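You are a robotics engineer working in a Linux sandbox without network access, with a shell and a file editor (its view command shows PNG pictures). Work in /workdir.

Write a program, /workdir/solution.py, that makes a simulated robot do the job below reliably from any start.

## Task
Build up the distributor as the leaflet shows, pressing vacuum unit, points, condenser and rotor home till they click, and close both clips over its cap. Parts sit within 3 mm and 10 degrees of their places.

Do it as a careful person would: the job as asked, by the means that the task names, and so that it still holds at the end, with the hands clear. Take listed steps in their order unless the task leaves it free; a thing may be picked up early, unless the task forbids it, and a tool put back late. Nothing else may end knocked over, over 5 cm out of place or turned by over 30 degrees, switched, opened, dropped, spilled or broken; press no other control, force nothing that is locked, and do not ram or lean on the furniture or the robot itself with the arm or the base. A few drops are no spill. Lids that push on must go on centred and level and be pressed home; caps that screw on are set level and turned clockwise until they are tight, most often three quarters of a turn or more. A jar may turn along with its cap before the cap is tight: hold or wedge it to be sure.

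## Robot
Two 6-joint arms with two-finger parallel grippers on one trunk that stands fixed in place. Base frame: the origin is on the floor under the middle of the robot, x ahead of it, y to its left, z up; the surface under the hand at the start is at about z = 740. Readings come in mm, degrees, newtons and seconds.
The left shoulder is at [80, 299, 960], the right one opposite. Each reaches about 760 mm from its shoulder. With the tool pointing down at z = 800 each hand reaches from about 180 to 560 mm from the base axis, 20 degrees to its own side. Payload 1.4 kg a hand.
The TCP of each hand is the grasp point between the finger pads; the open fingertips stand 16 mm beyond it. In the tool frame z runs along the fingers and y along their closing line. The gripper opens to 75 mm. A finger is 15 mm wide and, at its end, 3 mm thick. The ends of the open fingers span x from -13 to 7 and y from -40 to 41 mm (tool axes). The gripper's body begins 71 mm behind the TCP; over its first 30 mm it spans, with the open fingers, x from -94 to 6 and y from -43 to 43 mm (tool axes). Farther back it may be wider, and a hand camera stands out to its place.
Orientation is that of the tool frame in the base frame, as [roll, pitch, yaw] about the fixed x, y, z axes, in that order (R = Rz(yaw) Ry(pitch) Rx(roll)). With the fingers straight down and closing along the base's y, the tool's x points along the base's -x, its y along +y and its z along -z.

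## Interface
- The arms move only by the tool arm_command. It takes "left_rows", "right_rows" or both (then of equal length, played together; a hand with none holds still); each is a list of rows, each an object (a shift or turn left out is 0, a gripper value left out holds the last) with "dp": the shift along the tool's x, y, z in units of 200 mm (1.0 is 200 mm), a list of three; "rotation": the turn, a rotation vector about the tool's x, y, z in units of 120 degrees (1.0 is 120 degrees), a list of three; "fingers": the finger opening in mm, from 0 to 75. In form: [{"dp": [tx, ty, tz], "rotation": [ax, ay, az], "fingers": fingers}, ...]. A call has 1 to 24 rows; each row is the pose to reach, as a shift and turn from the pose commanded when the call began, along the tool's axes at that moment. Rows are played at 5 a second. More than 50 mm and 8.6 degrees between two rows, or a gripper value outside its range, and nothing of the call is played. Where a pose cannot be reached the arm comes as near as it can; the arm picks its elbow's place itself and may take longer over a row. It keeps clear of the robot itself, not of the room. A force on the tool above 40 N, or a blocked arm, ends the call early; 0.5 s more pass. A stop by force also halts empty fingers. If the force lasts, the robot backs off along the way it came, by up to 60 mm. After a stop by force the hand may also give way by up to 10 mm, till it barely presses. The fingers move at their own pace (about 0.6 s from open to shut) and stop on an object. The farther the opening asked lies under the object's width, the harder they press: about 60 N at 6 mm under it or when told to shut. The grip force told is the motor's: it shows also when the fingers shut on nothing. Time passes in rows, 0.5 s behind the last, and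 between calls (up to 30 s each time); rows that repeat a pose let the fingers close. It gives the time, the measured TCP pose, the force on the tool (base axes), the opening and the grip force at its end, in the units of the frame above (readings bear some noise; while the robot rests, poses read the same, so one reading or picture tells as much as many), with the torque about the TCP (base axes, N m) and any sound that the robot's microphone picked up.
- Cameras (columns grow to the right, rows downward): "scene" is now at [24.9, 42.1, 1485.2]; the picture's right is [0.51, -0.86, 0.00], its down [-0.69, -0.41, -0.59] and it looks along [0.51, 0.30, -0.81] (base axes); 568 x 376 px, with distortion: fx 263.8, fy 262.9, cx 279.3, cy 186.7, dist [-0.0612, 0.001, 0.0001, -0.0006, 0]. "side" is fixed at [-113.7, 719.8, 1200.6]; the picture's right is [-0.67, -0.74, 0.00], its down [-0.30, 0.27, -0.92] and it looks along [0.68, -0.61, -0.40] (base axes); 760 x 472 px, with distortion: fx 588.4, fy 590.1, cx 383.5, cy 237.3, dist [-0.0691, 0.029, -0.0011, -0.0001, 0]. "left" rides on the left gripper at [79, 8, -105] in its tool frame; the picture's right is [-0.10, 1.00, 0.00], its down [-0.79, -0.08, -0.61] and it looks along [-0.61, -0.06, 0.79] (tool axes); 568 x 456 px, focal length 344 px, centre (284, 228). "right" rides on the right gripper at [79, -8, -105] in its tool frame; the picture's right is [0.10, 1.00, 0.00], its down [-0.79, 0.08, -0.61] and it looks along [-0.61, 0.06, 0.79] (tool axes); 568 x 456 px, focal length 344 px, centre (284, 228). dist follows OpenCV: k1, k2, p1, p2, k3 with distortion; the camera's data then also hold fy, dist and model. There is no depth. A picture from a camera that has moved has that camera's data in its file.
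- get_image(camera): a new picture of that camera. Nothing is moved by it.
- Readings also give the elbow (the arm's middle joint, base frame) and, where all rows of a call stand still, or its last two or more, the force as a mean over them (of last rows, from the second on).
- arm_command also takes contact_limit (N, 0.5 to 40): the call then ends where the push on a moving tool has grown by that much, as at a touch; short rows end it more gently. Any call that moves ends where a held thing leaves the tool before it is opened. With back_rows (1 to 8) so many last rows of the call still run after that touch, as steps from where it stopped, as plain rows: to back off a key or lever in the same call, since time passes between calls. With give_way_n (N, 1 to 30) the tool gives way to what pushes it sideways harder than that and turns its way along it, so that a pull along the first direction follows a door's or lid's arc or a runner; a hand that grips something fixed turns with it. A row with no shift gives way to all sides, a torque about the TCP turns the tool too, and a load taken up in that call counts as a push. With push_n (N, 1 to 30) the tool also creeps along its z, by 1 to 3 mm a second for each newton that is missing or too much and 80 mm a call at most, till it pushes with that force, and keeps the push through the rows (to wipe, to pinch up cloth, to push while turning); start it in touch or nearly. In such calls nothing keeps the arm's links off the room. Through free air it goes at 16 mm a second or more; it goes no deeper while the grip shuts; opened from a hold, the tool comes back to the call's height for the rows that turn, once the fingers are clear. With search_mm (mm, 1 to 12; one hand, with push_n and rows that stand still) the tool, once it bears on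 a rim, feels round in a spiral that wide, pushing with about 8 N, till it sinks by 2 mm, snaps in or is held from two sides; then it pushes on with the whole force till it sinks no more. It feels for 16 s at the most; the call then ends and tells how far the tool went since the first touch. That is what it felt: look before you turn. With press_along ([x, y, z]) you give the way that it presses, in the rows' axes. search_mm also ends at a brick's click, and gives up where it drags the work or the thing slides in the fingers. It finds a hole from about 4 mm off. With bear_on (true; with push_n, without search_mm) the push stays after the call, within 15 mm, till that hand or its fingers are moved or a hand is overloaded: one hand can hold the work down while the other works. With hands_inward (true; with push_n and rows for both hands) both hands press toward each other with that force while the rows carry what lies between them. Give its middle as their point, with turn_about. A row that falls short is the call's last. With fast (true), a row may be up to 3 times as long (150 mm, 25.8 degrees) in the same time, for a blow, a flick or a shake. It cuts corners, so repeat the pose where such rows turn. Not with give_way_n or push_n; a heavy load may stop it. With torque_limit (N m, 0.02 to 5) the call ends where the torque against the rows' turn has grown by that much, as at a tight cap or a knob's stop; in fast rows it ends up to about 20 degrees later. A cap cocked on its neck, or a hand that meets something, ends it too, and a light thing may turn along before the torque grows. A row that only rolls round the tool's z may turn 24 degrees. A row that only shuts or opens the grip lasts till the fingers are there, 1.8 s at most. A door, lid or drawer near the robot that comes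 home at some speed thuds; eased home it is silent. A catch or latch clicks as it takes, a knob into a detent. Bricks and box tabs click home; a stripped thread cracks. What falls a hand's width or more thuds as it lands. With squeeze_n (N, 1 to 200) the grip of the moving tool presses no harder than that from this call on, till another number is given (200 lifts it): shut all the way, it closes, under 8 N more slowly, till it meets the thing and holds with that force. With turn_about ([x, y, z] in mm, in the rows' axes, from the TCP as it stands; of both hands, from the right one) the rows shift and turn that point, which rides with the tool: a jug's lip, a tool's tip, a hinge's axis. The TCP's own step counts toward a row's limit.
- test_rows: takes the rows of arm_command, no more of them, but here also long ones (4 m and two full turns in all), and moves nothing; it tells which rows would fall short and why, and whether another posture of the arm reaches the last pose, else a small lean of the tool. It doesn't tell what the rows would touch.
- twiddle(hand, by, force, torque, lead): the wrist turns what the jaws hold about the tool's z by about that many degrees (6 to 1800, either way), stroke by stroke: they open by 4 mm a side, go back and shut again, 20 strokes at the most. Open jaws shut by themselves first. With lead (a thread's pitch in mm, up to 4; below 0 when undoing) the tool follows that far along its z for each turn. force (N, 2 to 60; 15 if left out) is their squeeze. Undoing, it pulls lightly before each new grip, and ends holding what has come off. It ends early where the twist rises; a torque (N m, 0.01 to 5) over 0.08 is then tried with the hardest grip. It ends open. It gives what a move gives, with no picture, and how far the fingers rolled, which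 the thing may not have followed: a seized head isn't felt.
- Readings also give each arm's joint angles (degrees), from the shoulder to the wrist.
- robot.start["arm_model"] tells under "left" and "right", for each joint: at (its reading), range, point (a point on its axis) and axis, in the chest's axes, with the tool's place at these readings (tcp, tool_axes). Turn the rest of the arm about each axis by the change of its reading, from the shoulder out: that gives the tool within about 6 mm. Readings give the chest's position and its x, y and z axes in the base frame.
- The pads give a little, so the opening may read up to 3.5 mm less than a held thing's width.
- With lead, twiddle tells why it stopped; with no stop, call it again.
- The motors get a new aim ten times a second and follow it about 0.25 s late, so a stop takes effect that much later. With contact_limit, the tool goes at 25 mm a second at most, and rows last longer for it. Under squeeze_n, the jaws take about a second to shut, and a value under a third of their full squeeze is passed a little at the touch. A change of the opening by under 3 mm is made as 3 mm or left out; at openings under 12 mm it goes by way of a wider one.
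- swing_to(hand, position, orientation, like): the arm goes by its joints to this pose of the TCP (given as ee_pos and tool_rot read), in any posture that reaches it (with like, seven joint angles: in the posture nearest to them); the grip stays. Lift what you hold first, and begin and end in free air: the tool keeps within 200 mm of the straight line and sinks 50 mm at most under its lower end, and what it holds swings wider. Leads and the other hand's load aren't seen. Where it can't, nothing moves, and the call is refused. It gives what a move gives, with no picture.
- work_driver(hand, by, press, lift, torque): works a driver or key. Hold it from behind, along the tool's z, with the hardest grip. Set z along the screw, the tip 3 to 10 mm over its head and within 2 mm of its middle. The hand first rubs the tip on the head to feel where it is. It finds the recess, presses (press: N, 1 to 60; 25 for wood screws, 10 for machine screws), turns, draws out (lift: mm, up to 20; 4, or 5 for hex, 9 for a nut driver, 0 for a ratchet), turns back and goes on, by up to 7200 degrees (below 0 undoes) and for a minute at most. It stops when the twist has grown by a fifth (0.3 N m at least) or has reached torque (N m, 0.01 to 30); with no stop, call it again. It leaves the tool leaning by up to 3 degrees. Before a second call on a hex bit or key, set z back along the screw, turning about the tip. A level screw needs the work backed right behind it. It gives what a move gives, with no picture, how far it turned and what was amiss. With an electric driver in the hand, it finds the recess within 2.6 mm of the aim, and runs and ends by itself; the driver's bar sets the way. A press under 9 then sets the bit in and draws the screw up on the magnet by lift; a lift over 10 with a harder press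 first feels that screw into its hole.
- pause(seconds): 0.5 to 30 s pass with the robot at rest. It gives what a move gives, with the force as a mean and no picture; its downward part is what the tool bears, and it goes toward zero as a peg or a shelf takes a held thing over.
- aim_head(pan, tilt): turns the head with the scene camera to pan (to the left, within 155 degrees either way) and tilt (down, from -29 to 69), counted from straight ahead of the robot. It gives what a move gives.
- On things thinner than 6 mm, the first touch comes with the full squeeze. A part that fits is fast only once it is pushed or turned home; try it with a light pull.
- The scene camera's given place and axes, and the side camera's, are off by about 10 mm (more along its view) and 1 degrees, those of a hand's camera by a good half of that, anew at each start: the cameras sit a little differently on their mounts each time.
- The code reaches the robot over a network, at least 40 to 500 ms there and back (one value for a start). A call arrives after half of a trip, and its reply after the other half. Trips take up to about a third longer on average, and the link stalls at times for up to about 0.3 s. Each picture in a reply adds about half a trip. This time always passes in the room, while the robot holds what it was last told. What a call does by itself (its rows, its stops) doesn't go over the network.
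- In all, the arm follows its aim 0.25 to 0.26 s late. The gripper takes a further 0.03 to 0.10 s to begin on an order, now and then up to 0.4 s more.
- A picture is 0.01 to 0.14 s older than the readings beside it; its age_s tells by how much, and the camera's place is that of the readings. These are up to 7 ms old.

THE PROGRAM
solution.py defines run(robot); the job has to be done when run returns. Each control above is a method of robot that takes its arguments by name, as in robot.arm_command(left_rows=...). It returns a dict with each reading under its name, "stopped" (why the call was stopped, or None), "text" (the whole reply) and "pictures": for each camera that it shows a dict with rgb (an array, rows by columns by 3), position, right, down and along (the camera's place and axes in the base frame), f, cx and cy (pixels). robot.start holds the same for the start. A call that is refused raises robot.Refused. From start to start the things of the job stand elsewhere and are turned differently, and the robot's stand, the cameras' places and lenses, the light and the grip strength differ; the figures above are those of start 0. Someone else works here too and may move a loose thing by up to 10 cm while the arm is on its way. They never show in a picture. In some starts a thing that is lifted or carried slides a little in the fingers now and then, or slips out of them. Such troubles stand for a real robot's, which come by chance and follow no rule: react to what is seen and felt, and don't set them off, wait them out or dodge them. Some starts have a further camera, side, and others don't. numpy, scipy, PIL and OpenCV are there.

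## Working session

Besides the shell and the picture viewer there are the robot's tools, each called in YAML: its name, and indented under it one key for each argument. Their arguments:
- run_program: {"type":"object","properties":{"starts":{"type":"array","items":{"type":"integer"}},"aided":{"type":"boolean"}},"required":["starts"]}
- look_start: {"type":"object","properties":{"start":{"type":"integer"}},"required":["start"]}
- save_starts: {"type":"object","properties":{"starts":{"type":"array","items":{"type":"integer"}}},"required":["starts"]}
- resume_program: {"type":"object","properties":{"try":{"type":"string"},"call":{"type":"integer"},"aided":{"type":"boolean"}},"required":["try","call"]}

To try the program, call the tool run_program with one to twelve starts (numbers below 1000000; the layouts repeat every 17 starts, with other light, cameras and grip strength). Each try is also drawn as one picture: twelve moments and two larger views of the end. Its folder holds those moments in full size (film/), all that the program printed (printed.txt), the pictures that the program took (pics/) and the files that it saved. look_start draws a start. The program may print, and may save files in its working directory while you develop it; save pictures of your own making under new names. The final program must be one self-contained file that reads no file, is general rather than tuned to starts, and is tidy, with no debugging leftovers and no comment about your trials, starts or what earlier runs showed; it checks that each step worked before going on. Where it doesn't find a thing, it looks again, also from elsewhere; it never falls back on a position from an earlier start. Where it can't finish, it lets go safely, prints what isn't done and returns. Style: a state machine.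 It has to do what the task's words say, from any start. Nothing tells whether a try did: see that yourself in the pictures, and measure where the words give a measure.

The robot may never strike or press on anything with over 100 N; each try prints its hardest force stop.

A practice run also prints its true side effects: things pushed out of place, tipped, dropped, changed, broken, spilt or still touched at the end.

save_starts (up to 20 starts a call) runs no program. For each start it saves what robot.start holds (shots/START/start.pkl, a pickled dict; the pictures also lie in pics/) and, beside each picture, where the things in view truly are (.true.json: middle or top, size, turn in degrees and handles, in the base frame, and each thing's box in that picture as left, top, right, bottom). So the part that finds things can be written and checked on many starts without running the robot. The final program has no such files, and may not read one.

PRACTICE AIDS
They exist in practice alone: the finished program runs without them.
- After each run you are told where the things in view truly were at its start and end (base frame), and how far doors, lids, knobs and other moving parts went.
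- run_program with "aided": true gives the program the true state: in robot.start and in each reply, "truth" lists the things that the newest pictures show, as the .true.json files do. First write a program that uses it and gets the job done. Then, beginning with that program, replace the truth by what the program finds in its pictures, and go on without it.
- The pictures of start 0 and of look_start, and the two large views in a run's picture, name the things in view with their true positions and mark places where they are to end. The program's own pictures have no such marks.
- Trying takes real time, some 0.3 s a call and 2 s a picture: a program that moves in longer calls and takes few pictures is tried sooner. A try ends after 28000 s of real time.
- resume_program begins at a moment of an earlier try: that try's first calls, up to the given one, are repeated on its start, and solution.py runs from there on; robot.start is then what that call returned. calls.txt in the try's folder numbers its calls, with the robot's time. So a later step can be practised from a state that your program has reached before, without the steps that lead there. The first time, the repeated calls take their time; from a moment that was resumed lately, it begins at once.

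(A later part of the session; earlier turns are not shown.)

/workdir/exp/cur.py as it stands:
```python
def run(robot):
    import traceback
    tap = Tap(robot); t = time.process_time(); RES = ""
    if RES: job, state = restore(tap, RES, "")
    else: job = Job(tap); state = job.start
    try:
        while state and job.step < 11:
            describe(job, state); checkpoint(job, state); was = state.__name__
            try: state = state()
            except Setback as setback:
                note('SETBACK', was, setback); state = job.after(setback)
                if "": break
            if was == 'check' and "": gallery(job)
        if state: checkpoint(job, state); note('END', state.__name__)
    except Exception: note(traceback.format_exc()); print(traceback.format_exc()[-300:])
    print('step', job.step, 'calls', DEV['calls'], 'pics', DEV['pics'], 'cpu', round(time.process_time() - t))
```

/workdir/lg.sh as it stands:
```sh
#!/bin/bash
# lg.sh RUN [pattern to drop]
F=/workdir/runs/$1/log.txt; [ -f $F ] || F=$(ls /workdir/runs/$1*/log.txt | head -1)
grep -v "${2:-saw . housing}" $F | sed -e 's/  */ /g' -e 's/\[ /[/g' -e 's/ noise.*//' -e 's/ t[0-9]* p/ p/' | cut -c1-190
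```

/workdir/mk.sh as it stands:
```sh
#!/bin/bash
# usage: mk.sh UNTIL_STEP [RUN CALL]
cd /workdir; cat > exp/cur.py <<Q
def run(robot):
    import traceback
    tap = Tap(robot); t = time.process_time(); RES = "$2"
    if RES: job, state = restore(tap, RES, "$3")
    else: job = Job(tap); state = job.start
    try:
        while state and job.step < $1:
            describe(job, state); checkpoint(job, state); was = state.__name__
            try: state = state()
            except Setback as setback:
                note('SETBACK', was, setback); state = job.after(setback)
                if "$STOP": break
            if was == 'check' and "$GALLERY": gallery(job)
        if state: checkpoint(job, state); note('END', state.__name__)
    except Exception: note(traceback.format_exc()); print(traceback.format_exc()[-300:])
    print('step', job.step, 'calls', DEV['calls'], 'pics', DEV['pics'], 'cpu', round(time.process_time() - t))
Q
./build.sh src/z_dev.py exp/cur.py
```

```bash
cd /workdir && cat src/g_crew.py; sed -n 1,250p src/h_job.py
```

```text
# ----------------------------------------------------------------------------------------------
# Moving about and looking
# ----------------------------------------------------------------------------------------------

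LOOSE = [CAP, PLATE, SHAFT, VACUUM, ROTOR, BLOCK, POINTS, WEIGHT, WEIGHT, CONDENSER]


def clip_frame(housing, side, angle):
    return housing @ pose(rz(90 - 90 * side)) @ pose(rx(-angle), CLIP_PIVOT)


class Crew:
    """The two arms, of which one works while the other is parked, and what they know of the bench."""

    def __init__(self, robot):
        self.link = Link(robot)
        self.arms = [Arm(self.link, name) for name in ("left", "right")]
        self.world = World(self.arms)
        self.floor, self.working, self.visited = 130, None, []

    @property
    def housing(self):
        return self.world.find(HOUSING)[0]

    @staticmethod
    def parking(arm):
        return nominal_joints(arm.side, pose(DOWN, (200, 420 * arm.side, 980)))

    def park(self):
        if self.working:
            self.travel(self.working, self.parking(self.working))
            self.working = None

    def travel(self, arm, goal, opening=None):
        """Takes an arm to joint angles on a route clear of everything known."""
        if self.working is not arm:
            self.park()
        self.working = arm
        paths = (route(self.world.things, arm, goal, self.floor, care) for care in (1, 0.6, 0.3, 0.1))
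        path = goal is not None and next(filter(None, paths), None)
        if not path:
            raise Setback(f"the {arm.name} arm finds no route")
        arm.tweak = np.eye(4)
        if not arm.aim_known:
            arm.go(path[:1])
            arm.swing(path[0])
        arm.go(path)
        if opening is not None and abs(arm.opening - opening) > 2:
            arm.set_fingers(opening)

    @staticmethod
    def rise(arm, height):
        joints = raised(arm, arm.tool, height)
        if joints is not None:
            arm.go([joints])

    def look(self, arm):
        for old in self.world.views if not self.floor else []:
            old.picture = old.cover = None
        view = View(arm, self.link.picture(arm.name))
        if arm.load is None and len(self.world.mounts[arm]) < 5:
            self.world.measure_mount(view)
        return view

    def look_at(self, point, distance, arms=None, worth=None):
        """Looks at a point from a good place that has not been used for it before."""
        options = []
        for arm in arms or self.arms:
            for cost, joints in viewpoints(self.world.things, arm, point, distance, self.floor):
                repeats = sum(other is arm and np.abs(joints - seen).max() < 12 for other, seen in self.visited[-12:])
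                cost += 2 * repeats + 0.5 * (arm is not self.working) + norm(point - arm.foot) / 200
                options.append((cost - (worth(arm, joints) if worth else 0), arm, joints))
        for _, arm, joints in sorted(options, key=lambda option: option[0])[:6]:
            if arm is not self.working or route(self.world.things, arm, joints, self.floor):
                self.travel(arm, joints)
                self.visited.append((arm, joints))
                return self.look(arm)
        return None

    def sweep(self, interest, limit):
        """Yields views of the bench that go where the interest is greatest and use it up."""
        interest = interest.astype(np.float32)
        for _ in range(limit):
            smooth = cv2.GaussianBlur(interest, (0, 0), 40 / GRID_PACE)
            point = GRID[np.unravel_index(smooth.argmax(), smooth.shape)]
            interest *= 1 - 0.6 * (np.linalg.norm(GRID - point, axis=2) < 70)
            view = self.look_at(point, 350) or self.look_at(point, 430)
            if view:
                yield view
                interest *= 1 - 0.8 * self.shown(view)

    def shown(self, view):
        """The part of the grid that a view shows well."""
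        self.world.cover(view)
        return cv2.erode(view.shows(GRID)[1].astype(np.uint8), np.ones((13, 13), np.uint8))

    def bench(self):
        """The part of the grid that belongs to the job: round the housing and not under the leaflet."""
        x, y, _ = np.moveaxis(carry(inv(self.housing.frame), GRID), -1, 0)
        behind, beside, _ = np.moveaxis(carry(inv(self.world.find(LEAFLET)[0].frame), GRID), -1, 0)
        return (np.abs(x) < 250) & (np.abs(y) < 470) & ((behind < 0) | (np.abs(beside) > 210))

    def spot(self, view, kinds, region, anyhow=False):
        """Adds the things of these kinds that a view shows in a region to the map."""
        for kind in kinds:
            self.world.cover(view)
            rests = kind.rests if anyhow or kind is SHAFT else kind.rests[:2 if kind is POINTS else 1]
            fits = [self.world.identify(view, kind, point, rests) for point in self.world.spots(view, kind, region)]
            fits = [fit for fit in fits if fit and fit.convincing]
            if fits:
                self.world.add(view, kind, max(fits, key=lambda fit: fit.score))

    def missing(self, kinds):
        return [kind for index, kind in enumerate(kinds) if kinds[:index].count(kind) >= len(self.world.find(kind))]

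    def find_housing(self):
        ahead = (GRID[..., 0] > 320) & (np.linalg.norm(GRID[..., :2], axis=2) < 680)
        for view in self.sweep(ahead * np.exp(-(GRID[..., 1] / 400) ** 2) * (GRID[..., 0] < 560), 16):
            self.spot(view, [HOUSING], ahead)
            if self.world.find(HOUSING):
                return view
        raise Setback("the housing was not found")

    def calibrate(self, arm):
        """Looks at the housing from the places that tell most about an arm's errors."""
        def worth(_, joints):
            slopes = self.world.slopes_to(arm, joints, self.housing) / VIEW_NOISE[:, None]
            return 0.5 * np.linalg.slogdet(np.eye(6) + slopes @ self.world.covariance @ slopes.T)[1]

        views = []
        for _ in range(7):
            view = (self.look_at(self.housing.middle, 250, [arm], worth)
                    or self.look_at(self.housing.middle, 400, [arm], worth))
            if view and self.world.track(view, self.housing):
                views.append(view)
            if view is None or len(views) == 4:
                break
        return views

    def survey(self):
        """Finds the housing, learns the arms' errors by it, and finds the leaflet and the parts."""
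        self.world, self.working = World(self.arms), None
        for arm in sorted(self.arms, key=lambda arm: -arm.side * arm.tool[1, 3]):
            arm.swing(self.parking(arm))
        views = [self.find_housing()]
        self.world.things.append(Thing(LEAFLET, self.housing.frame @ shift(110, 0, 0)))
        for arm in sorted(self.arms, key=lambda arm: arm is not self.working):
            views += self.calibrate(arm)
        self.housing.anchor(np.eye(6) * 0.02 ** 2)
        self.world.things += [Thing(CLIP, clip_frame(self.housing.frame, side, CLIP_OPEN)) for side in (1, -1)]
        self.world.place_leaflet(views)
        interest = self.bench().astype(float)
        for view in views:
            self.spot(view, self.missing(LOOSE), self.bench())
            interest *= 1 - 0.8 * self.shown(view)
        for count, view in enumerate(self.sweep(interest, 20)):
            views.append(view)
            self.study(view, self.missing(LOOSE), self.bench(), anyhow=count > 9)
            if not self.missing(LOOSE):
                break
        self.world.place_leaflet(views)
        self.floor = 0

    def study(self, view, kinds, region, anyhow):
        """Measures the large things that a view shows and looks for those that are missing."""
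        for kind in (HOUSING, CAP, PLATE):
            for thing in self.world.find(kind):
                self.world.track(view, thing)
        self.spot(view, kinds, region, anyhow)
# ----------------------------------------------------------------------------------------------
# The job as a state machine: each state does one step, checks it and returns the next state
# ----------------------------------------------------------------------------------------------

PATIENCE = 24
PRESSES = [(8, 0, 0), (14, 0, 0), (19, 0, 0), (24, 0, 0), (24, 0, 3), (24, 0, -3), (29, 0, 0), (29, 2, 0), (29, -2, 0),
           (34, 0, 0), (34, 0, 4), (34, 0, -4)]
GRIP_SPREAD = np.array([0.9, 0.7, 0.9, 1.0, 0.7, 1.5])
FINGER_FACES = np.array([[1, 0, 0], [0, cos(12), sin(12)], [0, -cos(12), sin(12)], [-cos(42), 0, sin(42)]])
CLIP_ARC = [(62, 100), (42, 108)] + [(35 + angle / 18, angle) for angle in range(98, 0, -8)]
ASIDES = [0.8 * math.sqrt(max(k - 1, 0)) * np.array([cos(137 * k), sin(137 * k)]) for k in range(14)]


class Job(Crew):
    def __init__(self, robot):
        super().__init__(robot)
        self.step, self.seated, self.open_clips = 0, [], [1, -1]
        self.part = self.move = self.way_out = self.last_place = self.oriented = None
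        self.tries, self.clicks, self.shunned, self.unhemmed = 0, 0, [], []

    # ---- what is where

    @property
    def seat(self):
        return SEATS[self.step]

    @property
    def loose(self):
        return [thing for thing in self.world.things if thing.kind in GRASPS and thing not in self.seated]

    def others(self, *parts):
        return [thing for thing in self.world.things if thing not in parts]

    def base_frame(self, seat):
        """Where a seat's base is, or will be."""
        placed = [thing.frame for thing in [self.housing] + self.seated if thing.kind is seat.base]
        return placed[0] if placed else self.housing.frame @ [s for s in SEATS if s.kind is seat.base][-1].frames[0]

    def track_assembly(self, view):
        for thing in [self.housing] + [thing for thing in self.seated if thing.kind in (PLATE, SHAFT)]:
            self.world.track(view, thing)

    def free_spots(self, part):
        """Some places on the bare bench where a part could be laid down."""
        radius = part.kind.mesh.radius
        places = carry(self.housing.frame, [(x, y, 0) for x in range(-170, 60, 25) for y in range(-380, 381, 25)
                                            if math.hypot(x, y) > 140 + radius])
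        places = np.array([place for place in places if place[0] > 270
                           and points_gap(self.others(part), place[None] + 15 * UP, 200) > radius + 35])
        handy = [(360, 0), (400, 150), (400, -150), (400, 300), (400, -300), part.middle[:2]]
        return np.unique([places[np.linalg.norm(places[:, :2] - near, axis=1).argmin()] for near in handy], axis=0)

    # ---- planning

    def planner(self, part, others):
        seat = next(seat for seat in SEATS[self.step:] if seat.kind is part.kind)
        shunned = [(arm, tool) for kind, arm, tool in self.shunned if kind is part.kind]
        return Planner(self.arms, others, part, seat, self.base_frame(seat), shunned, np.interp(self.tries, (4, 10), (2, 0.2)))

    def best_move(self, parts, leave_out=()):
        """The best move that brings one of these parts to its seat or nearer to it."""
        moves = []
        for part in parts:
            planner = self.planner(part, self.others(part, *leave_out))
            moves.append(planner.plan(self.free_spots(part)))
        return min(filter(None, moves), key=lambda move: move.cost + 4 * (not move.final), default=None)

    def rescue(self):
        """The move that takes a later part from where the assembly would come to hem it in."""
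        for part in self.loose:
            turn = next(index for index, seat in enumerate(SEATS) if seat.kind is part.kind)
            if turn > self.step and part not in self.unhemmed:
                ahead = SEATS[self.step:turn]
                then = [thing for thing in self.others(part) if thing.kind not in [seat.kind for seat in ahead]]
                then += [Thing(seat.kind, self.base_frame(seat) @ seat.frames[0]) for seat in ahead]
                later = min(self.planner(part, then).picks().values(), default=math.inf)
                if later < 3.5:
                    self.unhemmed.append(part)
                    continue
                planner = self.planner(part, self.others(part))
                picks = planner.picks()
                if not picks and not self.unblock([part]):
                    return planner.shove()
                if min(picks.values(), default=math.inf) < later - 1.5:
                    return planner.relay(picks, self.free_spots(part))
        return None

    def unblock(self, parts):
        """The move of a loose part that is in the way of these."""
        def nearness(thing):
            return min(norm(thing.middle - other.middle) for other in parts + [self.housing]) - thing.kind.mesh.radius

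        near = sorted((thing for thing in self.loose if thing not in parts), key=nearness)
        count = next((count for count in range(1, len(near) + 1) if self.best_move(parts, near[:count])), 0)
        for blocker in reversed(near[:count]):
            planner = self.planner(blocker, self.others(blocker))
            move = planner.relay(planner.picks(), self.free_spots(blocker))
            if move:
                return move
        return None

    # ---- states: finding and choosing

    def start(self):
        self.survey()
        return self.choose

    def choose(self):
        """Plans the next move."""
        self.tries += 1
        if self.tries > PATIENCE:
            return self.give_up
        if self.step == len(SEATS):
            return self.close_clip if self.open_clips else self.finish
        due = [part for part in self.loose if part.kind is self.seat.kind]
        if not due:
            return self.seek
        if self.seat.kind is CAP and due[0] is not self.oriented:
            return self.orient
        self.move = (self.rescue() or self.best_move(due) or self.unblock(due)
                     or self.planner(due[0], self.others(due[0])).shove())
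        if self.move is None:
            self.last_place = due[0].middle
            self.world.things.remove(due[0])
            raise Setback(f"no way was found to seat the {self.seat.kind.name}")
        self.part = self.move.part
        return self.approach

    def seek(self):
        """Searches the bench for the part that is due, first round where it was last."""
        kind, region = self.seat.kind, self.bench()
        near = 0 if self.last_place is None else np.linalg.norm((GRID - self.last_place)[..., :2], axis=2)
        for view in self.sweep(region * (1 + 30 * np.exp(-(near / 110) ** 2)), 14):
            self.study(view, [kind], region, anyhow=True)
            if any(part.kind is kind for part in self.loose):
                return self.choose
        self.tries += 6
        raise Setback(f"the {kind.name} was not found")

    def orient(self):
        """Looks at the cap from the side, as only its lugs tell how it is turned."""
        cap = self.world.find(CAP)[0]
        for distance in (260, 300, 260, 340):
            view = self.look_at(cap.middle, distance)
            if view:
                self.last_place, cap = cap.middle, self.world.find_again(view, cap)
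                if cap is None:
                    raise Setback("the cap is no longer where it was")
                self.oriented = self.world.orient(view, cap)
                if self.oriented:
                    return self.choose
        self.oriented = cap
        return self.choose

    # ---- states: taking a part

    def grasp_pose(self, height):
        return withdrawn(self.part.frame @ self.move.grasp.tool, height)

    def approach(self):
        """Hovers over the part and makes sure that it still lies as planned."""
        arm, old = self.move.arm, self.part
        self.travel(arm, raised(arm, self.grasp_pose(24), HOVER - 24), self.move.grasp.opening)
        view, planned = self.look(arm), carry(old.frame, old.kind.mesh.points)
        if norm(old.middle - self.housing.middle) < 170:
            self.track_assembly(view)
        self.last_place, self.part = old.middle, self.world.find_again(view, old)
        if self.part is None:
            raise Setback(f"the {old.kind.name} is no longer where it was")
        moved = np.linalg.norm(carry(self.part.frame, old.kind.mesh.points) - planned, axis=1).max()
        if moved > 7 or min(joint_room(arm.joints_for(self.grasp_pose(height))) for height in (0, 18)) < 1:
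            return self.choose
        return self.shove if self.move.shoved else self.grip

    def shove(self):
        """Shoves a part that the fingers cannot get round to a better place."""
        arm, part, goal = self.move.arm, self.part, self.move.goal
        self.way_out = self.grasp_pose(25)
        arm.glide(self.grasp_pose(12), 4)
        arm.settle(self.grasp_pose(0), 1.5)
        arm.glide(goal @ self.move.grasp.tool, 2, free=False)
        self.world.things.remove(part)
        self.leave(goal, resting_doubt(part.kind, goal, 10, 20))
        return self.choose

    def grip(self):
        """Goes down round the part, closes the fingers and lifts it, unless it is in its seat already."""
        arm, part = self.move.arm, self.part
        self.way_out = self.grasp_pose(25)
        arm.glide(self.grasp_pose(18), 4)
        view = self.look(arm)
        if not (self.world.track(view, part) or self.world.hides(view, part)):
            raise Setback(f"the {part.kind.name} is not between the fingers")
        arm.glide(self.grasp_pose(5), 2.5)
        arm.settle(self.grasp_pose(0), 0.9)
        if arm.miss(self.grasp_pose(0)) > 6:
            raise Setback(f"the fingers do not get round the {part.kind.name}")
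        lying = inv(arm.tool) @ part.frame
        self.close_on(lying, self.world.doubt(view, part))
        self.world.things.remove(part)
        if not (self.move.final and self.docked):
            sunk = part.kind is SHAFT and part.frame[2, 2] > 0.95
            arm.glide(shift(0, 0, 48 if sunk else 12) @ arm.tool, 2.5, free=False)
            self.rise(arm, 30)
        self.way_out = None
        turned = [arm.load.frame @ pose(rz(turn)) for turn in (-15, 15) if part.kind in TURN_IN_GRIP]
        if not self.world.track_load(self.look(arm), lying, *turned):
            raise Setback(f"the {part.kind.name} is not seen in the fingers")
        return self.convey

    def close_on(self, lying, doubt):
        """Shuts the fingers on the part, which lies at this frame in the tool's axes and is squared by them."""
        arm, grasp, kind = self.move.arm, self.move.grasp, self.part.kind
        arm.set_fingers(0)
        if not grasp.width - 3.5 < arm.opening < grasp.width + (2.8 if grasp.firm else 4):
            raise Setback(f"the fingers did not close on the {kind.name} as they should")
        middle, across = carry(lying, grasp.middle), lying[:3, :3] @ grasp.square[:3, 1]
        squaring = rotmat(unit(np.cross(across, (0, 1, 0))) * angle_between(across, (0, 1, 0)))
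        held = pose(squaring, middle * [1, 0, 1]) @ shift(*-middle) @ lying
        arm.load = Thing(kind, held, doubt + doubt_about(held, middle * [1, 0, 1], GRIP_SPREAD))
        if kind in TURN_IN_GRIP:
            arm.load.doubt += doubt_about(np.eye(4), grasp.middle, [0, 0, 0, 0, 0, 6])

    def sight(self):
        """Measures the load and what it is to go into."""
        view = self.look(self.move.arm)
        if not self.world.track_load(view):
            raise Setback(f"the {self.part.kind.name} is not seen in the fingers")
        self.track_assembly(view)

    def convey(self):
        """Plans again with the grasp as it turned out."""
        arm, planned = self.move.arm, self.move
        slid = norm(carry(arm.load.frame - inv(planned.grasp.tool), planned.grasp.middle))
        grasp = Grasp(inv(arm.load.frame), planned.grasp.middle, planned.grasp.width, planned.grasp.play,
                      firm=planned.grasp.firm and slid < 7)
        if planned.final and self.docked:
            planned.grasp = grasp
            return self.line_up
        planner, held = self.planner(self.part, self.world.things), {(arm, grasp): 0}
        move = planner.seatings(held, least_room=-0.8).get((arm, grasp)) if planned.final else None
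        self.move = (move or planner.relay(held, self.free_spots(self.part))
                     or Move(0, self.part, arm, grasp, self.part.frame))
        return self.line_up if self.move.final else self.set_down

    def set_down(self):
        """Lays the part on the bench."""
        arm, kind, goal = self.move.arm, self.part.kind, self.move.goal
        self.travel(arm, raised(arm, goal @ inv(arm.load.frame), 25))
        self.world.track_load(self.look(arm))
```

```bash
cd /workdir && sed -n 251,600p src/h_job.py; cat src/z_dev.py
```

```text
        arm.glide(shift(0, 0, 4) @ goal @ inv(arm.load.frame), 3)
        arm.glide(shift(0, 0, -1) @ goal @ inv(arm.load.frame), free=False)
        arm.set_fingers(self.move.grasp.opening)
        self.leave(kind.lying_near(goal), resting_doubt(kind, goal, 6, 10))
        return self.choose

    def leave(self, frame, doubt):
        """Notes where the part was left and draws the fingers back from it."""
        arm = self.move.arm
        self.part, arm.load, self.way_out = Thing(self.part.kind, frame, doubt), None, None
        self.world.things.append(self.part)
        arm.glide(shift(0, 0, 18) @ arm.tool if self.move.final else withdrawn(arm.tool, 22), 3, free=False)

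    # ---- states: seating a part

    @property
    def way(self):
        return self.base_frame(self.seat)[:3, :3] @ self.seat.way

    def place_near(self, frame):
        """Of the places that the seat allows, the one nearest to a frame."""
        return min((self.base_frame(self.seat) @ place for place in self.seat.frames),
                   key=lambda place: norm(step_between(place, frame)))

    @property
    def goal(self):
        return self.place_near(self.move.goal)

    def across(self, amounts):
        """A vector at right angles to the way in."""
        first = unit(np.cross(self.way, (0, 1, 0) if self.seat.way[2] else UP))
        return amounts[0] * first + amounts[1] * np.cross(self.way, first)

    def seat_pose(self, out, aside=(0, 0), twist=0):
        """The tool's pose with the part so far out of its seat, aside, and twisted about the way in."""
        part = self.goal @ pose(rotmat(self.seat.way * twist))
        return shift(*(self.across(aside) - self.way * out)) @ part @ inv(self.move.arm.load.frame)

    def offset(self, aside=(0, 0)):
        """How far the load is out of its seat, and how far off the line that leads there."""
        arm = self.move.arm
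        miss = ((arm.tool - self.seat_pose(0, aside)) @ arm.load.frame)[:3, 3]
        return -miss @ self.way, norm(np.cross(miss, self.way))

    @property
    def docked(self):
        """Whether the load is in the mouth of its seat."""
        out, off = self.offset()
        return -4 < out < self.seat.mouth + 2.5 and off < 4

    def line_up(self):
        """Brings the part before the mouth of its seat."""
        arm, seat, self.clicks = self.move.arm, self.seat, self.link.clicks
        if not self.docked:
            gap = next((gap for gap in (24, 20, 16)
                        if joint_room(arm.joints_for(self.seat_pose(seat.mouth + gap))) > 1), 12)
            self.travel(arm, arm.reach(self.seat_pose(seat.mouth + gap)))
            self.sight()
        self.way_out = self.seat_pose(seat.mouth + 12)
        arm.glide(self.seat_pose(seat.mouth + 8), 3)
        self.sight()
        return self.insert

    def ease(self):
        """Takes the strain off the arm where the load is."""
        arm = self.move.arm
        joints = arm.joints_for(self.seat_pose(self.offset()[0] + 0.5) @ inv(arm.tweak))
        arm.bear([(arm.joints if joint_room(joints) < 0 else joints, np.zeros(3))], self.goal[:3, 3])

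    def wiggle(self, out, force, twist, aside=(0, 0)):
        """Presses the load lightly and twists it to and fro."""
        arm = self.move.arm
        path = [arm.joints_for(self.seat_pose(out, aside, twist * sin(angle)) @ inv(arm.tweak))
                for angle in range(0, 361, 24)]
        path = [joints for joints in path if joint_room(joints) >= 0] or [arm.joints]
        arm.follow(path, arm.strain(force * self.way, self.goal[:3, 3]), free=False)

    def creep_up(self, aside):
        """Comes close to the mouth in short steps that correct the load's place across the way."""
        arm, mouth = self.move.arm, self.seat.mouth
        for gap in (4.5, 2.5, 2, 1.5, 1.5):
            arm.glide(self.seat_pose(mouth + gap, aside), 1)
            out, off = self.offset(aside)
            if gap < 3 and off < 0.5 or out < mouth + 0.5 and off < 1:
                break

    def insert(self):
        """Slides the part in, and tries again, more and more aside, while it stays on the rim."""
        arm, seat = self.move.arm, self.seat
        for count, aside in enumerate(ASIDES):
            self.creep_up(aside)
            arm.glide(self.seat_pose(seat.inside - 2, aside), 0.9, free=False)
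            self.wiggle(seat.inside - 2, 2 * (not seat.let_go), 10 if seat.turned_in else 3, aside)
            self.sight()
            if self.offset()[0] < np.interp(count, (1, 6), (seat.inside, seat.mouth - 1)):
                arm.glide(self.seat_pose(seat.let_go), 2, free=False)
                return self.press if seat.clicks else self.bed_in
            self.ease()
            arm.glide(self.seat_pose(seat.mouth + 8), 2.5)
        raise Setback(f"the {seat.kind.name} does not go in")

    def bed_in(self):
        """Works a part that does not click down into its seat and sets its turn right."""
        arm = self.move.arm
        if not self.seat.let_go:
            self.wiggle(0, 4, 3)
            self.sight()
            if abs(step_between(self.goal, arm.tool @ arm.load.frame)[5]) > 2:
                with contextlib.suppress(Setback):
                    arm.glide(self.seat_pose(0), 1, free=False)
        return self.release

    @property
    def clicked(self):
        return self.link.clicks > self.clicks

    def press_till_click(self, arm, tool, way, point):
        """Presses in short strokes, harder and harder, and rocks a little. A stroke that is stopped counts."""
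        for force, *rock in PRESSES:
            if not self.clicked:
                with contextlib.suppress(Setback):
                    level = arm.reach(tool)
                    rocked = arm.reach(pose(rotmat(tool[:3, :2] @ rock), point) @ shift(*-point) @ tool)
                    arm.bear([(level, force * way), (rocked, force * way), (level, force * way), (level, 3 * way)], point)
        return self.clicked

    def press(self):
        """Presses the part home."""
        self.wiggle(0, 4, 3)
        home = self.press_till_click(self.move.arm, self.seat_pose(0), self.way, self.goal[:3, 3])
        return self.release if home else self.shift_grip

    def shift_grip(self):
        """Lets the part right itself in its seat and takes it again, farther from the rim."""
        arm, grasp = self.move.arm, self.move.grasp
        self.tries += 2
        if grasp.shifted:
            raise Setback(f"the {self.part.kind.name} does not click")
        grasp.shifted = True
        self.ease()
        arm.set_fingers(grasp.opening)
        if self.clicked:
            return self.release
        arm.glide(shift(*(-3 * self.way)) @ arm.tool)
        resting = near_place(self.part.kind, shift(*(-1.5 * self.way)) @ self.goal, [0.6, 0.6, 0.6, 1, 1, 1])
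        self.close_on(inv(arm.tool) @ resting.frame, resting.doubt)
        self.sight()
        return self.press

    def release(self):
        """Takes the strain off the arm and lets go of the part in its seat."""
        arm = self.move.arm
        self.ease()
        arm.set_fingers(self.move.grasp.opening)
        self.leave(self.goal, doubt_about(self.goal, self.goal[:3, 3], ASKEW_SPREAD))
        self.rise(arm, 35)
        return self.check

    def sits(self):
        """Whether the part that was let go is within the seat's tolerance."""
        frame, middle = self.part.frame, self.part.kind.mesh.middle
        place = self.place_near(frame)
        errors = norm(carry(frame - place, middle)), norm(step_between(place, frame)[3:])
        return all(np.less(errors, self.seat.tolerance))

    def inspect(self):
        """Looks at the part that was let go, from elsewhere too, till it is seen to sit right."""
        view = self.look(self.move.arm)
        for distance in (160, 200, 240, None):
            if view:
                self.track_assembly(view)
                self.part = self.world.track_seated(view, self.part, self.goal)
            if distance is None or self.part in self.world.marks and self.sits():
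                break
            view = self.look_at(self.part.middle, distance + 2 * self.part.kind.mesh.radius)
        if self.part not in self.world.marks:
            self.last_place = self.part.middle
            self.world.things.remove(self.part)
            raise Setback(f"the {self.part.kind.name} is not seen in its seat")

    def check(self):
        """Makes sure that the part has clicked, or else that it is seen to sit in its place."""
        kind = self.part.kind
        if not (self.seat.clicks and self.clicked):
            self.inspect()
            if self.seat.clicks or not self.sits():
                raise Setback(f"the {kind.name} does not sit right")
        self.tries, self.shunned = 0, []
        if self.step + 1 < len(SEATS) and SEATS[self.step + 1].turned_in:
            self.step += 1
            if not self.sits():
                return self.choose
        turn = step_between(self.place_near(self.part.frame), self.part.frame)[5]
        self.world.things.remove(self.part)
        self.seated.append(near_place(kind, self.base_frame(self.seat) @ self.seat.frames[0] @ pose(rz(turn)), SNUG_SPREAD))
        self.world.things.append(self.seated[-1])
        self.step += 1
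        return self.choose

    # ---- states: the clips and the end

    def clip_way(self, side, rot):
        """Tool poses that bring the shut fingertips under a clip's tab and lift it up to the cap."""
        hinge = clip_frame(self.housing.frame, side, 0)
        return [pose(hinge[:3, :3] @ rot, carry(hinge, (0, radius * sin(angle), radius * cos(angle))))
                @ shift(*-FINGERTIP) for radius, angle in CLIP_ARC]

    def plan_clip(self, side):
        """The arm that closes a clip best, and the tool's turn in the axes of the clip's hinge."""
        options, inward = [], -side * self.housing.frame[:3, 1]
        for swing, lean, roll in itertools.product(range(-75, 76, 15), (55, 45, 35, 25), range(0, 360, 15)):
            rot = rz(swing) @ rx(-lean) @ rz(roll) @ DOWN
            ramp = (FINGER_FACES @ rot[2]).max()
            way = self.clip_way(side, rot) if ramp > sin(21) else []
            for arm in self.arms:
                path = [arm.joints_for(tool) for tool in way[::2] + way[-1:]]
                if path and min(map(joint_room, path)) > 4:
                    strain = arm.strain(25 * inward, carry(way[-1], FINGERTIP), path[-1])
                    cost = 10 * max(0, 0.65 - ramp) + abs(swing) / 40 + np.abs(strain).max() / 10
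                    options.append((cost + max(0, 2 - joint_room(path[-1] + strain)) / 4, arm, rot, path))
        best = None
        for cost, arm, rot, path in sorted(options, key=lambda option: option[0]):
            if best is None or cost < best[0]:
                away = min(arm_gap(self.others(*self.seated, self.housing, *self.world.find(CLIP)), arm, joints, 0)
                           for joints in path)
                close = min(things_gap(self.seated, shift(*(-12 * inward)) @ arm.tool_at(joints), 0) for joints in path)
                cost += max(0, 15 - away) / 3 + max(0, 15 - close) / 2
                if away > 4 and close > 10 and (best is None or cost < best[0]):
                    best = cost, arm, rot
        if best is None:
            raise Setback("a clip is out of reach")
        return best[1:]

    def close_clip(self):
        """Lifts a clip with the fingertips and presses it over the cap till it clicks."""
        side, self.move, self.clicks = self.open_clips[0], None, self.link.clicks
        arm, rot = self.plan_clip(side)
        self.travel(arm, arm.reach(self.clip_way(side, rot)[0]), 0)
        self.track_assembly(self.look(arm))
        way, inward = self.clip_way(side, rot), -side * self.housing.frame[:3, 1]
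        self.way_out = shift(*(-50 * inward)) @ way[-1]
        arm.glide(way[1], 3)
        arm.follow([arm.reach(tool) for tool in way[2:]], free=False)
        arm.glide(shift(*(-10 * inward)) @ way[-1], 2.5, free=False)
        arm.settle(shift(*(-5 * inward)) @ way[-1], 1.2)
        arm.glide(way[-1], 1, free=False)
        if not self.press_till_click(arm, way[-1], inward, carry(way[-1], FINGERTIP)):
            raise Setback("a clip does not click")
        self.open_clips.pop(0)
        self.back_out(arm)
        return self.choose

    def finish(self):
        self.park()
        print("The distributor is built up and both clips are closed.")

    # ---- states: after a setback

    def after(self, setback):
        print(f"Setback: {setback}")
        self.tries += 1
        return self.recover if self.tries < PATIENCE + 6 else self.give_up

    def back_out(self, arm):
        way_out, self.way_out = self.way_out, None
        if way_out is not None:
            arm.glide(way_out, 3, free=False)

    def recover(self):
        """Backs out of where the arm was stopped, and has what it still holds laid down."""
        arm, move = self.working, self.move
        if self.floor:
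            return self.start
        if move and arm is move.arm:
            self.shunned.append((move.part.kind, arm, move.grasp.tool))
            if arm.load:
                arm.set_fingers(0)
            if arm.load and arm.opening < move.grasp.width - 5:
                self.last_place, arm.load = carry(arm.tool, arm.load.middle), None
            if arm.load is None:
                arm.set_fingers(move.grasp.opening)
            elif move.final and (self.seat.turned_in or self.docked and self.clicked):
                return self.release
        if arm:
            self.back_out(arm)
        if arm and arm.load:
            move.final = False
            return self.convey
        return self.choose

    def give_up(self):
        """Lets go, clears the hands and tells what is left to do."""
        left = [seat.kind.name for seat in SEATS[self.step:] if not seat.turned_in or seat is self.seat]
        print("Not done:", ", ".join(left + ["clip"] * len(self.open_clips)))
        with contextlib.suppress(Setback):
            if self.working and self.working.load:
                self.working.load = None
                self.working.set_fingers(self.move.grasp.opening)
            self.park()


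def run(robot):
    job = Job(robot)
    state = job.start
    while state:
        try:
            state = state()
        except Setback as setback:
            state = job.after(setback)


# ---------------------------------------------------------------- development only
import pickle, sys, os, time, collections
np.set_printoptions(precision=2, suppress=True, linewidth=200)
LOG = open('log.txt', 'w', buffering=1)
DEV = dict(calls=0, pics=0, truth={}, t=0.0)
def note(*a): print(f"[{DEV['calls']} t{DEV['t']:.0f} p{DEV['pics']}]", *[np.round(x, 2) if isinstance(x, (float, np.ndarray)) else x for x in a], file=LOG)
class Tap:
    def __init__(s, robot): s.r = robot; s.start = robot.start; s.Refused = robot.Refused; s.f = open('tape.pkl', 'wb'); pickle.dump(('start', {}, dict(robot.start)), s.f)
    def __getattr__(s, name):
        def f(**k):
            r = getattr(s.r, name)(**k); DEV['calls'] += 1; DEV['t'] = r.get('t', DEV['t']); DEV['pics'] += name == 'get_image'
            pickle.dump((name, k, {a: b for a, b in r.items() if a != 'pictures' or name == 'get_image'}), s.f); s.f.flush()
            if 'truth' in r: DEV['truth'] = r['truth']
            if name == 'get_image': DEV['rgb'] = r['pictures'][k['camera']]['rgb']
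            if name != 'get_image':
                extra = [l for l in r['text'].split('\n') if not l.startswith(('left', 'right', 't:', 'chest', 'head'))]
                if r['stopped'] or r.get('heard') or 'out of reach' in r['text']: note('TEXT', r['stopped'], r.get('heard'), [l for l in extra if 'reach' in l], [l for l in r['text'].split('\n') if 'out of reach' in l])
            return r
        return f
_pinit = Picture.__init__
def pinit(s, d): _pinit(s, d); s.raw = d['rgb']; s.no = DEV['pics']; s.call = DEV['calls']
Picture.__init__ = pinit
os.makedirs('fits', exist_ok=True); FITS = open('fits.pkl', 'wb')
def shot(fit, label, size=220):
    pic = fit.picture; u = pic.project(carry(fit.frame, fit.mesh.points)); c = (u.min(0) + u.max(0)) / 2; h = (u.max(0) - u.min(0)).max() / 2 * 1.3 + 8; z = size / (2 * h)
    M = np.array([[-z, 0, size / 2 + z * c[0]], [0, -z, size / 2 + z * c[1]]]); im = cv2.warpAffine(np.ascontiguousarray(pic.raw[:, :, ::-1]), M, (size, size), flags=cv2.INTER_CUBIC)
    for p in fit.outline().pixels[::1 if z > 1.5 else 2]: cv2.circle(im, tuple(np.round((M @ [*p, 1]) * 8).astype(int)), 3, (0, 0, 255), -1, cv2.LINE_AA, 3)
    for k, t in enumerate((f'p{pic.no} {label}', f'{fit.support:.2f} {fit.colour:.2f} {fit.shown:.2f}')):
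        cv2.putText(im, t, (2, 12 + 13 * k), 0, .42, (0, 0, 0), 3); cv2.putText(im, t, (2, 12 + 13 * k), 0, .42, (0, 255, 255), 1)
    nm = lambda m: next((k.name for k in KINDS.values() if k.mesh is m), None) or float(m.points[1, 1] * 2 - 4)
    pickle.dump(dict(pic=pic.no, call=pic.call, kind=nm(fit.mesh), frame=fit.frame, others=[(nm(m), f) for m, f in fit.others], label=label, support=fit.support, colour=fit.colour, shown=fit.shown), FITS); FITS.flush()
    DEV['n'] = DEV.get('n', 0) + 1; cv2.imwrite(f"fits/{DEV['n']:03d}_p{pic.no:03d}_{label.replace(' ', '_')}.png", im)
_record = World.record
def record(s, view, thing, fit):
    before = step_between(inv(view.camera) @ thing.frame, fit.frame); _record(s, view, thing, fit); shot(fit, thing.kind.name[:6])
    note('  saw', view.arm.name[0], thing.kind.name, f'{fit.support:.2f} {fit.colour:.2f} {fit.shown:.2f}', 'at', thing.middle, 'miss', before, 'noise', view.noise, view.arm.slack[0])
World.record = record

def noted(s, view, fit):
    shot(fit, 'held'); L = view.arm.load; F = view.arm.mount @ fit.frame
    note('  held', L.kind.name, f'{fit.support:.2f} {fit.colour:.2f} {fit.shown:.2f}', 'vs prior', step_between(np.eye(4), F @ inv(L.prior)), 'open', view.arm.opening)
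World.noted = noted
def truth_of(kind):
    KN = {WEIGHT: 'advance weight', PLATE: 'breaker plate', POINTS: 'breaker points', CONDENSER: 'condenser', CAP: 'distributor cap', SHAFT: 'distributor shaft', ROTOR: 'rotor', VACUUM: 'vacuum unit', CLIP: 'spring clip'}
    T = DEV['truth']; T = T.get('things', []) if isinstance(T, dict) else T
    return [(t['centre'], t.get('yaw'), t.get('tilt')) for t in T if KN[kind] in t['name']]
def miss_of(s): a = s.move.arm; return s.base_frame(s.seat)[:3, :3].T @ (a.tool @ a.load.frame - s.goal)[:3, 3]
_sight = Job.sight
def sight(s):
    _sight(s); a = s.move.arm
    note('  SIGHT miss', miss_of(s), 'rot', step_between(s.goal, a.tool @ a.load.frame)[3:].round(1), 'F', a.force, 'truth', truth_of(s.seat.kind))
Job.sight = sight
_bear = Arm.bear
def bear(s, stages, point):
    try: _bear(s, stages, point)
    finally: note('  push', round(norm(stages[0][1])), 'miss', (s.tool - s.tool_at(stages[0][0]) @ s.tweak)[:3, 3].round(1), 'F', s.force, 'clicks', s.link.clicks)
Arm.bear = bear
_wiggle = Job.wiggle
def wiggle(s, *a):
    b = miss_of(s); _wiggle(s, *a); note('  wiggle', b.round(1), '->', miss_of(s).round(1), 'F', s.move.arm.force)
Job.wiggle = wiggle
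_glide = Arm.glide
def glide(s, goal, *a, **k):
    _glide(s, goal, *a, **k); note('    glide', (s.tool - goal)[:3, 3].round(1), 'lag', (s.aim - s.joints - s.burden()).round(1))
Arm.glide = glide
KINDS = {k.name: k for k in globals().values() if isinstance(k, Kind)}
def freeze(o, memo):
    import copy
    if id(o) in memo: return memo[id(o)]
    if isinstance(o, Kind): return ('@kind', o.name)
    if isinstance(o, (Tap, Picture, Mesh)): return None
    if isinstance(o, np.ndarray): return None if o.dtype == np.uint8 and o.size > 50000 else o
    if isinstance(o, collections.Counter): return ('@counter', dict(o))
    if isinstance(o, list): r = memo[id(o)] = []; r += [freeze(x, memo) for x in o]; return r
    if isinstance(o, tuple): return tuple(freeze(x, memo) for x in o)
    if isinstance(o, dict): return ('@dict', [(freeze(k, memo), freeze(v, memo)) for k, v in o.items()])
    if globals().get(type(o).__name__) is type(o):
        r = memo[id(o)] = {'@class': type(o).__name__}; r.update({k: freeze(v, memo) for k, v in vars(o).items() if k not in ('readings', 'robot')}); return r
    return o
def thaw(o, memo):
    if id(o) in memo: return memo[id(o)]
    if isinstance(o, list): r = memo[id(o)] = []; r += [thaw(x, memo) for x in o]; return r
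    if isinstance(o, tuple):
        if len(o) == 2 and isinstance(o[0], str) and o[0].startswith('@'):
            return KINDS[o[1]] if o[0] == '@kind' else collections.Counter(o[1]) if o[0] == '@counter' else {thaw(k, memo): thaw(v, memo) for k, v in o[1]}
        return tuple(thaw(x, memo) for x in o)
    if isinstance(o, dict):
        r = memo[id(o)] = object.__new__(globals()[o['@class']]); vars(r).update({k: thaw(v, memo) for k, v in o.items() if k != '@class'}); return r
    return o
os.makedirs('ck', exist_ok=True)
def checkpoint(job, state):
    rd = {k: v for k, v in job.link.readings.items() if k != 'pictures'}
    pickle.dump((freeze(job, {}), state.__name__, {k: DEV[k] for k in ('calls', 'pics')}, rd), open(f"ck/{DEV['calls']}.pkl", 'wb'))
def restore(robot, run, call):
    import glob
    frozen, name, dev, rd = pickle.load(open((glob.glob(f'/workdir/runs/{run}/ck/{call}.pkl') or glob.glob(f'/workdir/runs/{run}*/ck/{call}.pkl'))[0], 'rb')); DEV.update(dev)
    job = thaw(frozen, {}); job.link.robot = robot; job.link.readings = rd
    for k, v in vars(Job(type('R', (), dict(start=rd)))).items(): vars(job).setdefault(k, v)
    for a in job.arms:
        for k, v in vars(Arm(job.link, a.name)).items(): vars(a).setdefault(k, v)
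    if job.move: vars(job.move).setdefault('part', job.part); vars(job.move.grasp).setdefault('shifted', False); vars(job.move).setdefault('shoved', False)
    return job, getattr(job, {'approach': 'choose', 'close_clips': 'choose'}.get(name, name))
def describe(job, state):
    m = job.move; txt = ''
    if state.__name__ in ('approach', 'line_up', 'set_down') and m:
        tl = lambda F: round(angle_between((F @ m.grasp.tool)[:3, 2], -UP) * -np.sign((F @ m.grasp.tool)[2, 0]))
        txt = f"{job.part.kind.name} {m.arm.name} tilt {tl(job.part.frame)}/{tl(m.goal)} w{m.grasp.width} cost {m.cost:.1f} final {m.final} firm {m.grasp.firm} shoved {m.shoved} from {job.part.middle} to {m.goal[:3, 3]}"
    note('STATE', state.__name__, txt)

def gallery(job, n=5):
    """extra close views of the assembly"""
    used = []
    def worth(arm, joints):
        cam = arm.tool_at(joints) @ arm.mount; d = unit(cam[:3, 3] - point)
        return min([angle_between(d, u) for u in used] + [50]) / 8
    for k in range(n):
        point = carry(job.housing.frame, (-25 if job.step == 1 else 0, 0, 65 if job.step < 3 else 90))
        v = job.look_at(point, 175 if k % 2 == 0 else 210, None, worth) or job.look_at(point, 240, None, worth)
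        if v:
            used.append(unit(v.camera[:3, 3] - point))
            for t in [job.housing] + job.seated: job.world.track(v, t)

_track = World.track
def track(s, view, thing):
    ok = _track(s, view, thing)
    if not ok:
        fit = s.fit(view, thing)
        if fit and fit.slide().shown >= 0.12: fit.settle(); note('  NOT SEEN', thing.kind.name, f'{fit.support:.2f} {fit.colour:.2f} {fit.shown:.2f}'); shot(fit, 'not')
    return ok
World.track = track
```

```bash
cd /workdir && ls runs | tail -20; ls runs/042_start19/ck | sort -n | awk '$1+0>370 && $1+0<420' | tr '\n' ' '; ./lg.sh 042_start19 'glide|saw' | awk '{c=substr($1,2)+0; if (c>=370 && c<=420) print}' | cut -c1-200
```

```text
040_start11
040_start12
040_start3
040_start9
041_start22
041_start24
041_start25
041_start26
041_start30
041_start31
041_start32
041_start33
042_start17
042_start18
042_start19
042_start21
042_start23
042_start27
042_start37
042_start48
378.pkl 383.pkl 389.pkl 393.pkl 394.pkl 400.pkl 403.pkl 407.pkl 417.pkl [370 p89] saw r weight 0.70 0.69 1.00 at [465.1 -249.46 744.31] miss [0. -0. 0.09 -0. -0.04 -0. ]
[370 p89] STATE grip 
[371 p89] glide [-0.3 0.1 0. ] lag [0.3 0.5 0.5 -0.5 0.5 0.5]
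[372 p90] saw r weight 0.68 0.58 0.91 at [464.68 -249.44 744.3 ] miss [-0.58 -0.47 -0.17 -0.03 0. -0.06]
[373 p90] glide [0.3 -0.1 1. ] lag [0.3 0.7 0.5 -0.5 0.4 0.5]
[374 p90] glide [-0.5 0.3 -0.4] lag [0.2 0.8 0.1 -0.2 0.4 0.3]
[376 p90] glide [-0.6 -0.1 0.4] lag [0.2 -0.8 -0.7 0.5 0.2 0.2]
[378 p91] held weight 0.62 0.80 0.70 vs prior [-0.73 0.56 0.39 -0.98 -0.01 -2.62] open 15.8
[378 p91] STATE convey 
[378 p91] STATE line_up weight right tilt 20/20 w15.3 cost 1.8 final True firm True shoved False from [464.68 -249.44 744.3 ] to [458.72 -69.98 845.59]
[381 p92] held weight 0.60 0.61 0.70 vs prior [-0.95 1.04 0.5 -0.25 0.48 -2.05] open 15.8
[381 p92] saw r housing 0.59 0.60 0.13 at [458.36 -69.86 782. ] miss [-0.43 0.32 0.22 0.08 0.12 -0.04]
[381 p92] saw r plate 0.57 0.07 0.32 at [454.45 -70.35 823.1 ] miss [-0.47 0.22 -0.35 0.05 0.08 -0.04]
[381 p92] saw r shaft 0.56 0.85 0.98 at [459.21 -69.9 820.64] miss [0.64 0.03 0.08 0.01 0.23 0.62]
[381 p92] SIGHT miss [-0.17 -1.03 34.07] rot [-0.6 0.8 -1.4] F [-3.5 -1.8 -0.3] truth [([289.0, -160.0, 744.0], 9.0, 180), ([452.0, -62.0, 883.0], 91.0, 1)]
[382 p92] glide [0.2 -0.4 0.5] lag [-0.3 0.7 0.4 -0.4 -0.7 -0.5]
[383 p93] held weight 0.65 0.56 0.70 vs prior [0. 0. -0. 0. 0. 0.] open 15.8
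[383 p93] saw r housing 0.58 0.67 0.17 at [458.36 -69.86 782. ] miss [-0.33 0.12 0. 0.06 0.16 -0.05]
[383 p93] saw r plate 0.53 -0.06 0.33 at [454.43 -70.35 823.09] miss [-0.21 0.16 -0.25 0.05 0.09 -0.05]
[383 p93] saw r shaft 0.54 0.77 0.92 at [459.22 -69.89 820.64] miss [0.01 0.05 0.01 0.01 0.09 -0.08]
[383 p93] SIGHT miss [0.99 2.71 16.97] rot [-0.9 -3. -1.1] F [0.1 -0.5 0.8] truth [([289.0, -160.0, 744.0], 9.0, 180), ([452.0, -62.0, 869.0], 92.0, 0)]
[383 p93] STATE insert 
[384 p93] glide [-0. -0.5 -0.8] lag [0.3 0.4 -0. -0.1 0.3 -0.4]
[385 p93] glide [0.1 -0.2 0.4] lag [0.3 -0.5 -0.3 0.3 0.2 -0.1]
[386 p93] glide [0.9 0.7 3.9] lag [0.2 0.9 0.2 -0.1 -0. 0.3]
[387 p93] wiggle [1. 0.7 10. ] -> [0.2 0.9 6.2] F [2.2 0.6 -0.7]
[388 p94] held weight 0.57 0.34 0.68 vs prior [0.18 -0.04 -0.33 0.01 0.86 0.21] open 15.6
[388 p94] saw r housing 0.56 0.64 0.28 at [458.36 -69.86 782. ] miss [-0.14 0.21 0.76 0.09 0.15 -0.01]
[388 p94] saw r plate 0.54 -0.03 0.33 at [454.42 -70.35 823.07] miss [-0.12 -0.09 -0.14 0.01 0.05 -0.1 ]
[388 p94] saw r shaft 0.53 0.72 0.83 at [459.19 -70.17 820.72] miss [0.01 -0.8 0.34 0.35 -0.21 0.11]
[388 p94] SIGHT miss [0.03 0.86 5.51] rot [0.2 0.9 -0.2] F [2.2 0.6 -0.7] truth [([289.0, -160.0, 744.0], 9.0, 180), ([452.0, -64.0, 857.0], 92.0, 3)]
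[389 p94] glide [0.5 0.9 -0. ] lag [-0.4 -1.2 0.8 -0.6 -0.4 -0.2]
[389 p94] STATE bed_in 
[389 p94] STATE release 
[390 p94] push 0 miss [-0.3 1.2 -2.6] F [2.1 0.9 -0.1] clicks 3
[392 p94] glide [-0.5 -0.9 -0.7] lag [-0.1 -0.8 -0.6 0.4 0.4 -0.1]
[393 p94] STATE check 
[394 p95] saw r plate 0.50 -0.03 0.28 at [454.42 -70.35 823.07] miss [0.34 -0.24 -0.07 -0.01 -0.02 -0.09]
[394 p95] saw r shaft 0.52 0.82 0.83 at [459.1 -69.97 820.74] miss [-0.53 0.93 0.4 0.09 0.06 0.25]
[394 p95] saw r weight 0.61 0.71 0.98 at [447.07 -56.39 850.27] miss [0.66 1.04 0.45 0.03 -0.17 0.53]
[394 p95] STATE choose 
[394 p95] STATE seek 
[396 p96] saw r housing 0.60 0.75 0.51 at [458.37 -69.86 781.99] miss [0.26 -1.04 -0.78 -0.11 0.02 -0.07]
[396 p96] saw r cap 0.54 0.76 0.38 at [401.77 -395.26 789.72] miss [-0.03 0.1 -0.03 0.1 0.03 0.01]
[396 p96] saw r plate 0.44 0.24 0.32 at [454.46 -70.38 823.05] miss [-0.04 -0.03 -0.07 -0.01 0.01 -0.01]
[398 p97] saw r housing 0.59 0.74 0.51 at [458.37 -69.86 781.99] miss [-0.07 0.02 -0.23 0.01 0.08 -0.06]
[398 p97] saw r plate 0.47 0.00 0.35 at [454.46 -70.38 823.06] miss [0.21 0.06 0.14 0.01 -0.02 -0.01]
[400 p98] saw r housing 0.56 0.68 0.60 at [458.37 -69.87 781.99] miss [0.46 -0.65 -0.51 -0.03 0.06 -0.09]
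[400 p98] saw r cap 0.48 0.85 1.00 at [401.82 -395.28 789.72] miss [0.42 0.05 0.06 -0.05 0.03 0.04]
[400 p98] NOT SEEN plate 0.43 -0.12 0.42
[400 p98] saw r weight 0.69 0.70 1.00 at [285.73 -156.44 744.31] miss [-0. 0. -0.08 0.01 0. -0. ]
[400 p98] STATE choose 
[400 p98] STATE approach rotor right tilt 0/0 w24 cost 0.1 final False firm True shoved False from [312.7 -115.42 748.95] to [285.18 -68.27 740.94]
[403 p99] saw r housing 0.60 0.77 0.31 at [458.37 -69.87 781.99] miss [-0.02 1.2 0.37 0.28 0.15 -0.05]
[403 p99] saw r rotor 0.56 0.61 1.00 at [299.69 -106.38 749.04] miss [-0.01 -0.01 0.77 -0.09 0.05 0. ]
[403 p99] STATE choose 
[403 p99] STATE approach weight right tilt -9/-9 w46 cost 35.1 final False firm False shoved False from [285.76 -156.46 744.31] to [296.99 14.27 749.57]
[407 p100] saw r weight 0.70 0.58 1.00 at [284.58 -156.34 744.34] miss [0. 0. -0.36 0.02 -0.03 0. ]
[407 p100] STATE grip 
[408 p100] glide [0.1 -0.7 0.1] lag [-0. 0.8 -0. -0. -0.2 0.1]
[409 p101] saw r weight 0.69 0.44 1.00 at [284.42 -156.39 744.41] miss [-0.32 0.01 -0.66 0. -0.01 -0.04]
[410 p101] glide [-0.7 -0.6 -0.3] lag [0.3 0.7 -0. -0.2 0.2 -0.4]
[411 p101] glide [-1.5 0.1 0.2] lag [0.1 0.6 0.1 -0.6 -0.4 -0.2]
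[412 p101] glide [-1.1 -0.1 0. ] lag [-0.3 0.6 0.2 -0.8 -0.4 0.3]
[413 p101] glide [0. -0.4 0.6] lag [-0.2 -0.6 -0. -0.8 0.2 0.1]
[415 p101] glide [0.1 -0. 0.8] lag [-0.2 -0.4 -0.6 0.5 0.2 0. ]
[417 p102] held weight 0.67 0.52 0.99 vs prior [-0. 0.41 -0.59 0.17 0.18 -0.18] open 44.9
[417 p102] STATE convey 
[417 p102] STATE set_down weight right tilt -9/-9 w46 cost 30.3 final False firm False shoved False from [284.42 -156.39 744.41] to [297. 14.27 749.56]
[419 p103] held weight 0.64 0.25 0.99 vs prior [0.29 0.42 -0.77 0.28 -0.25 0.05] open 44.9
[420 p103] glide [2. 2.9 3.5] lag [-0.3 1.4 -0.7 0.2 -0.4 -0.3]
```

```bash
cd /workdir && ./mk.sh 11 042_start19 403
```

```text
(no output)
```

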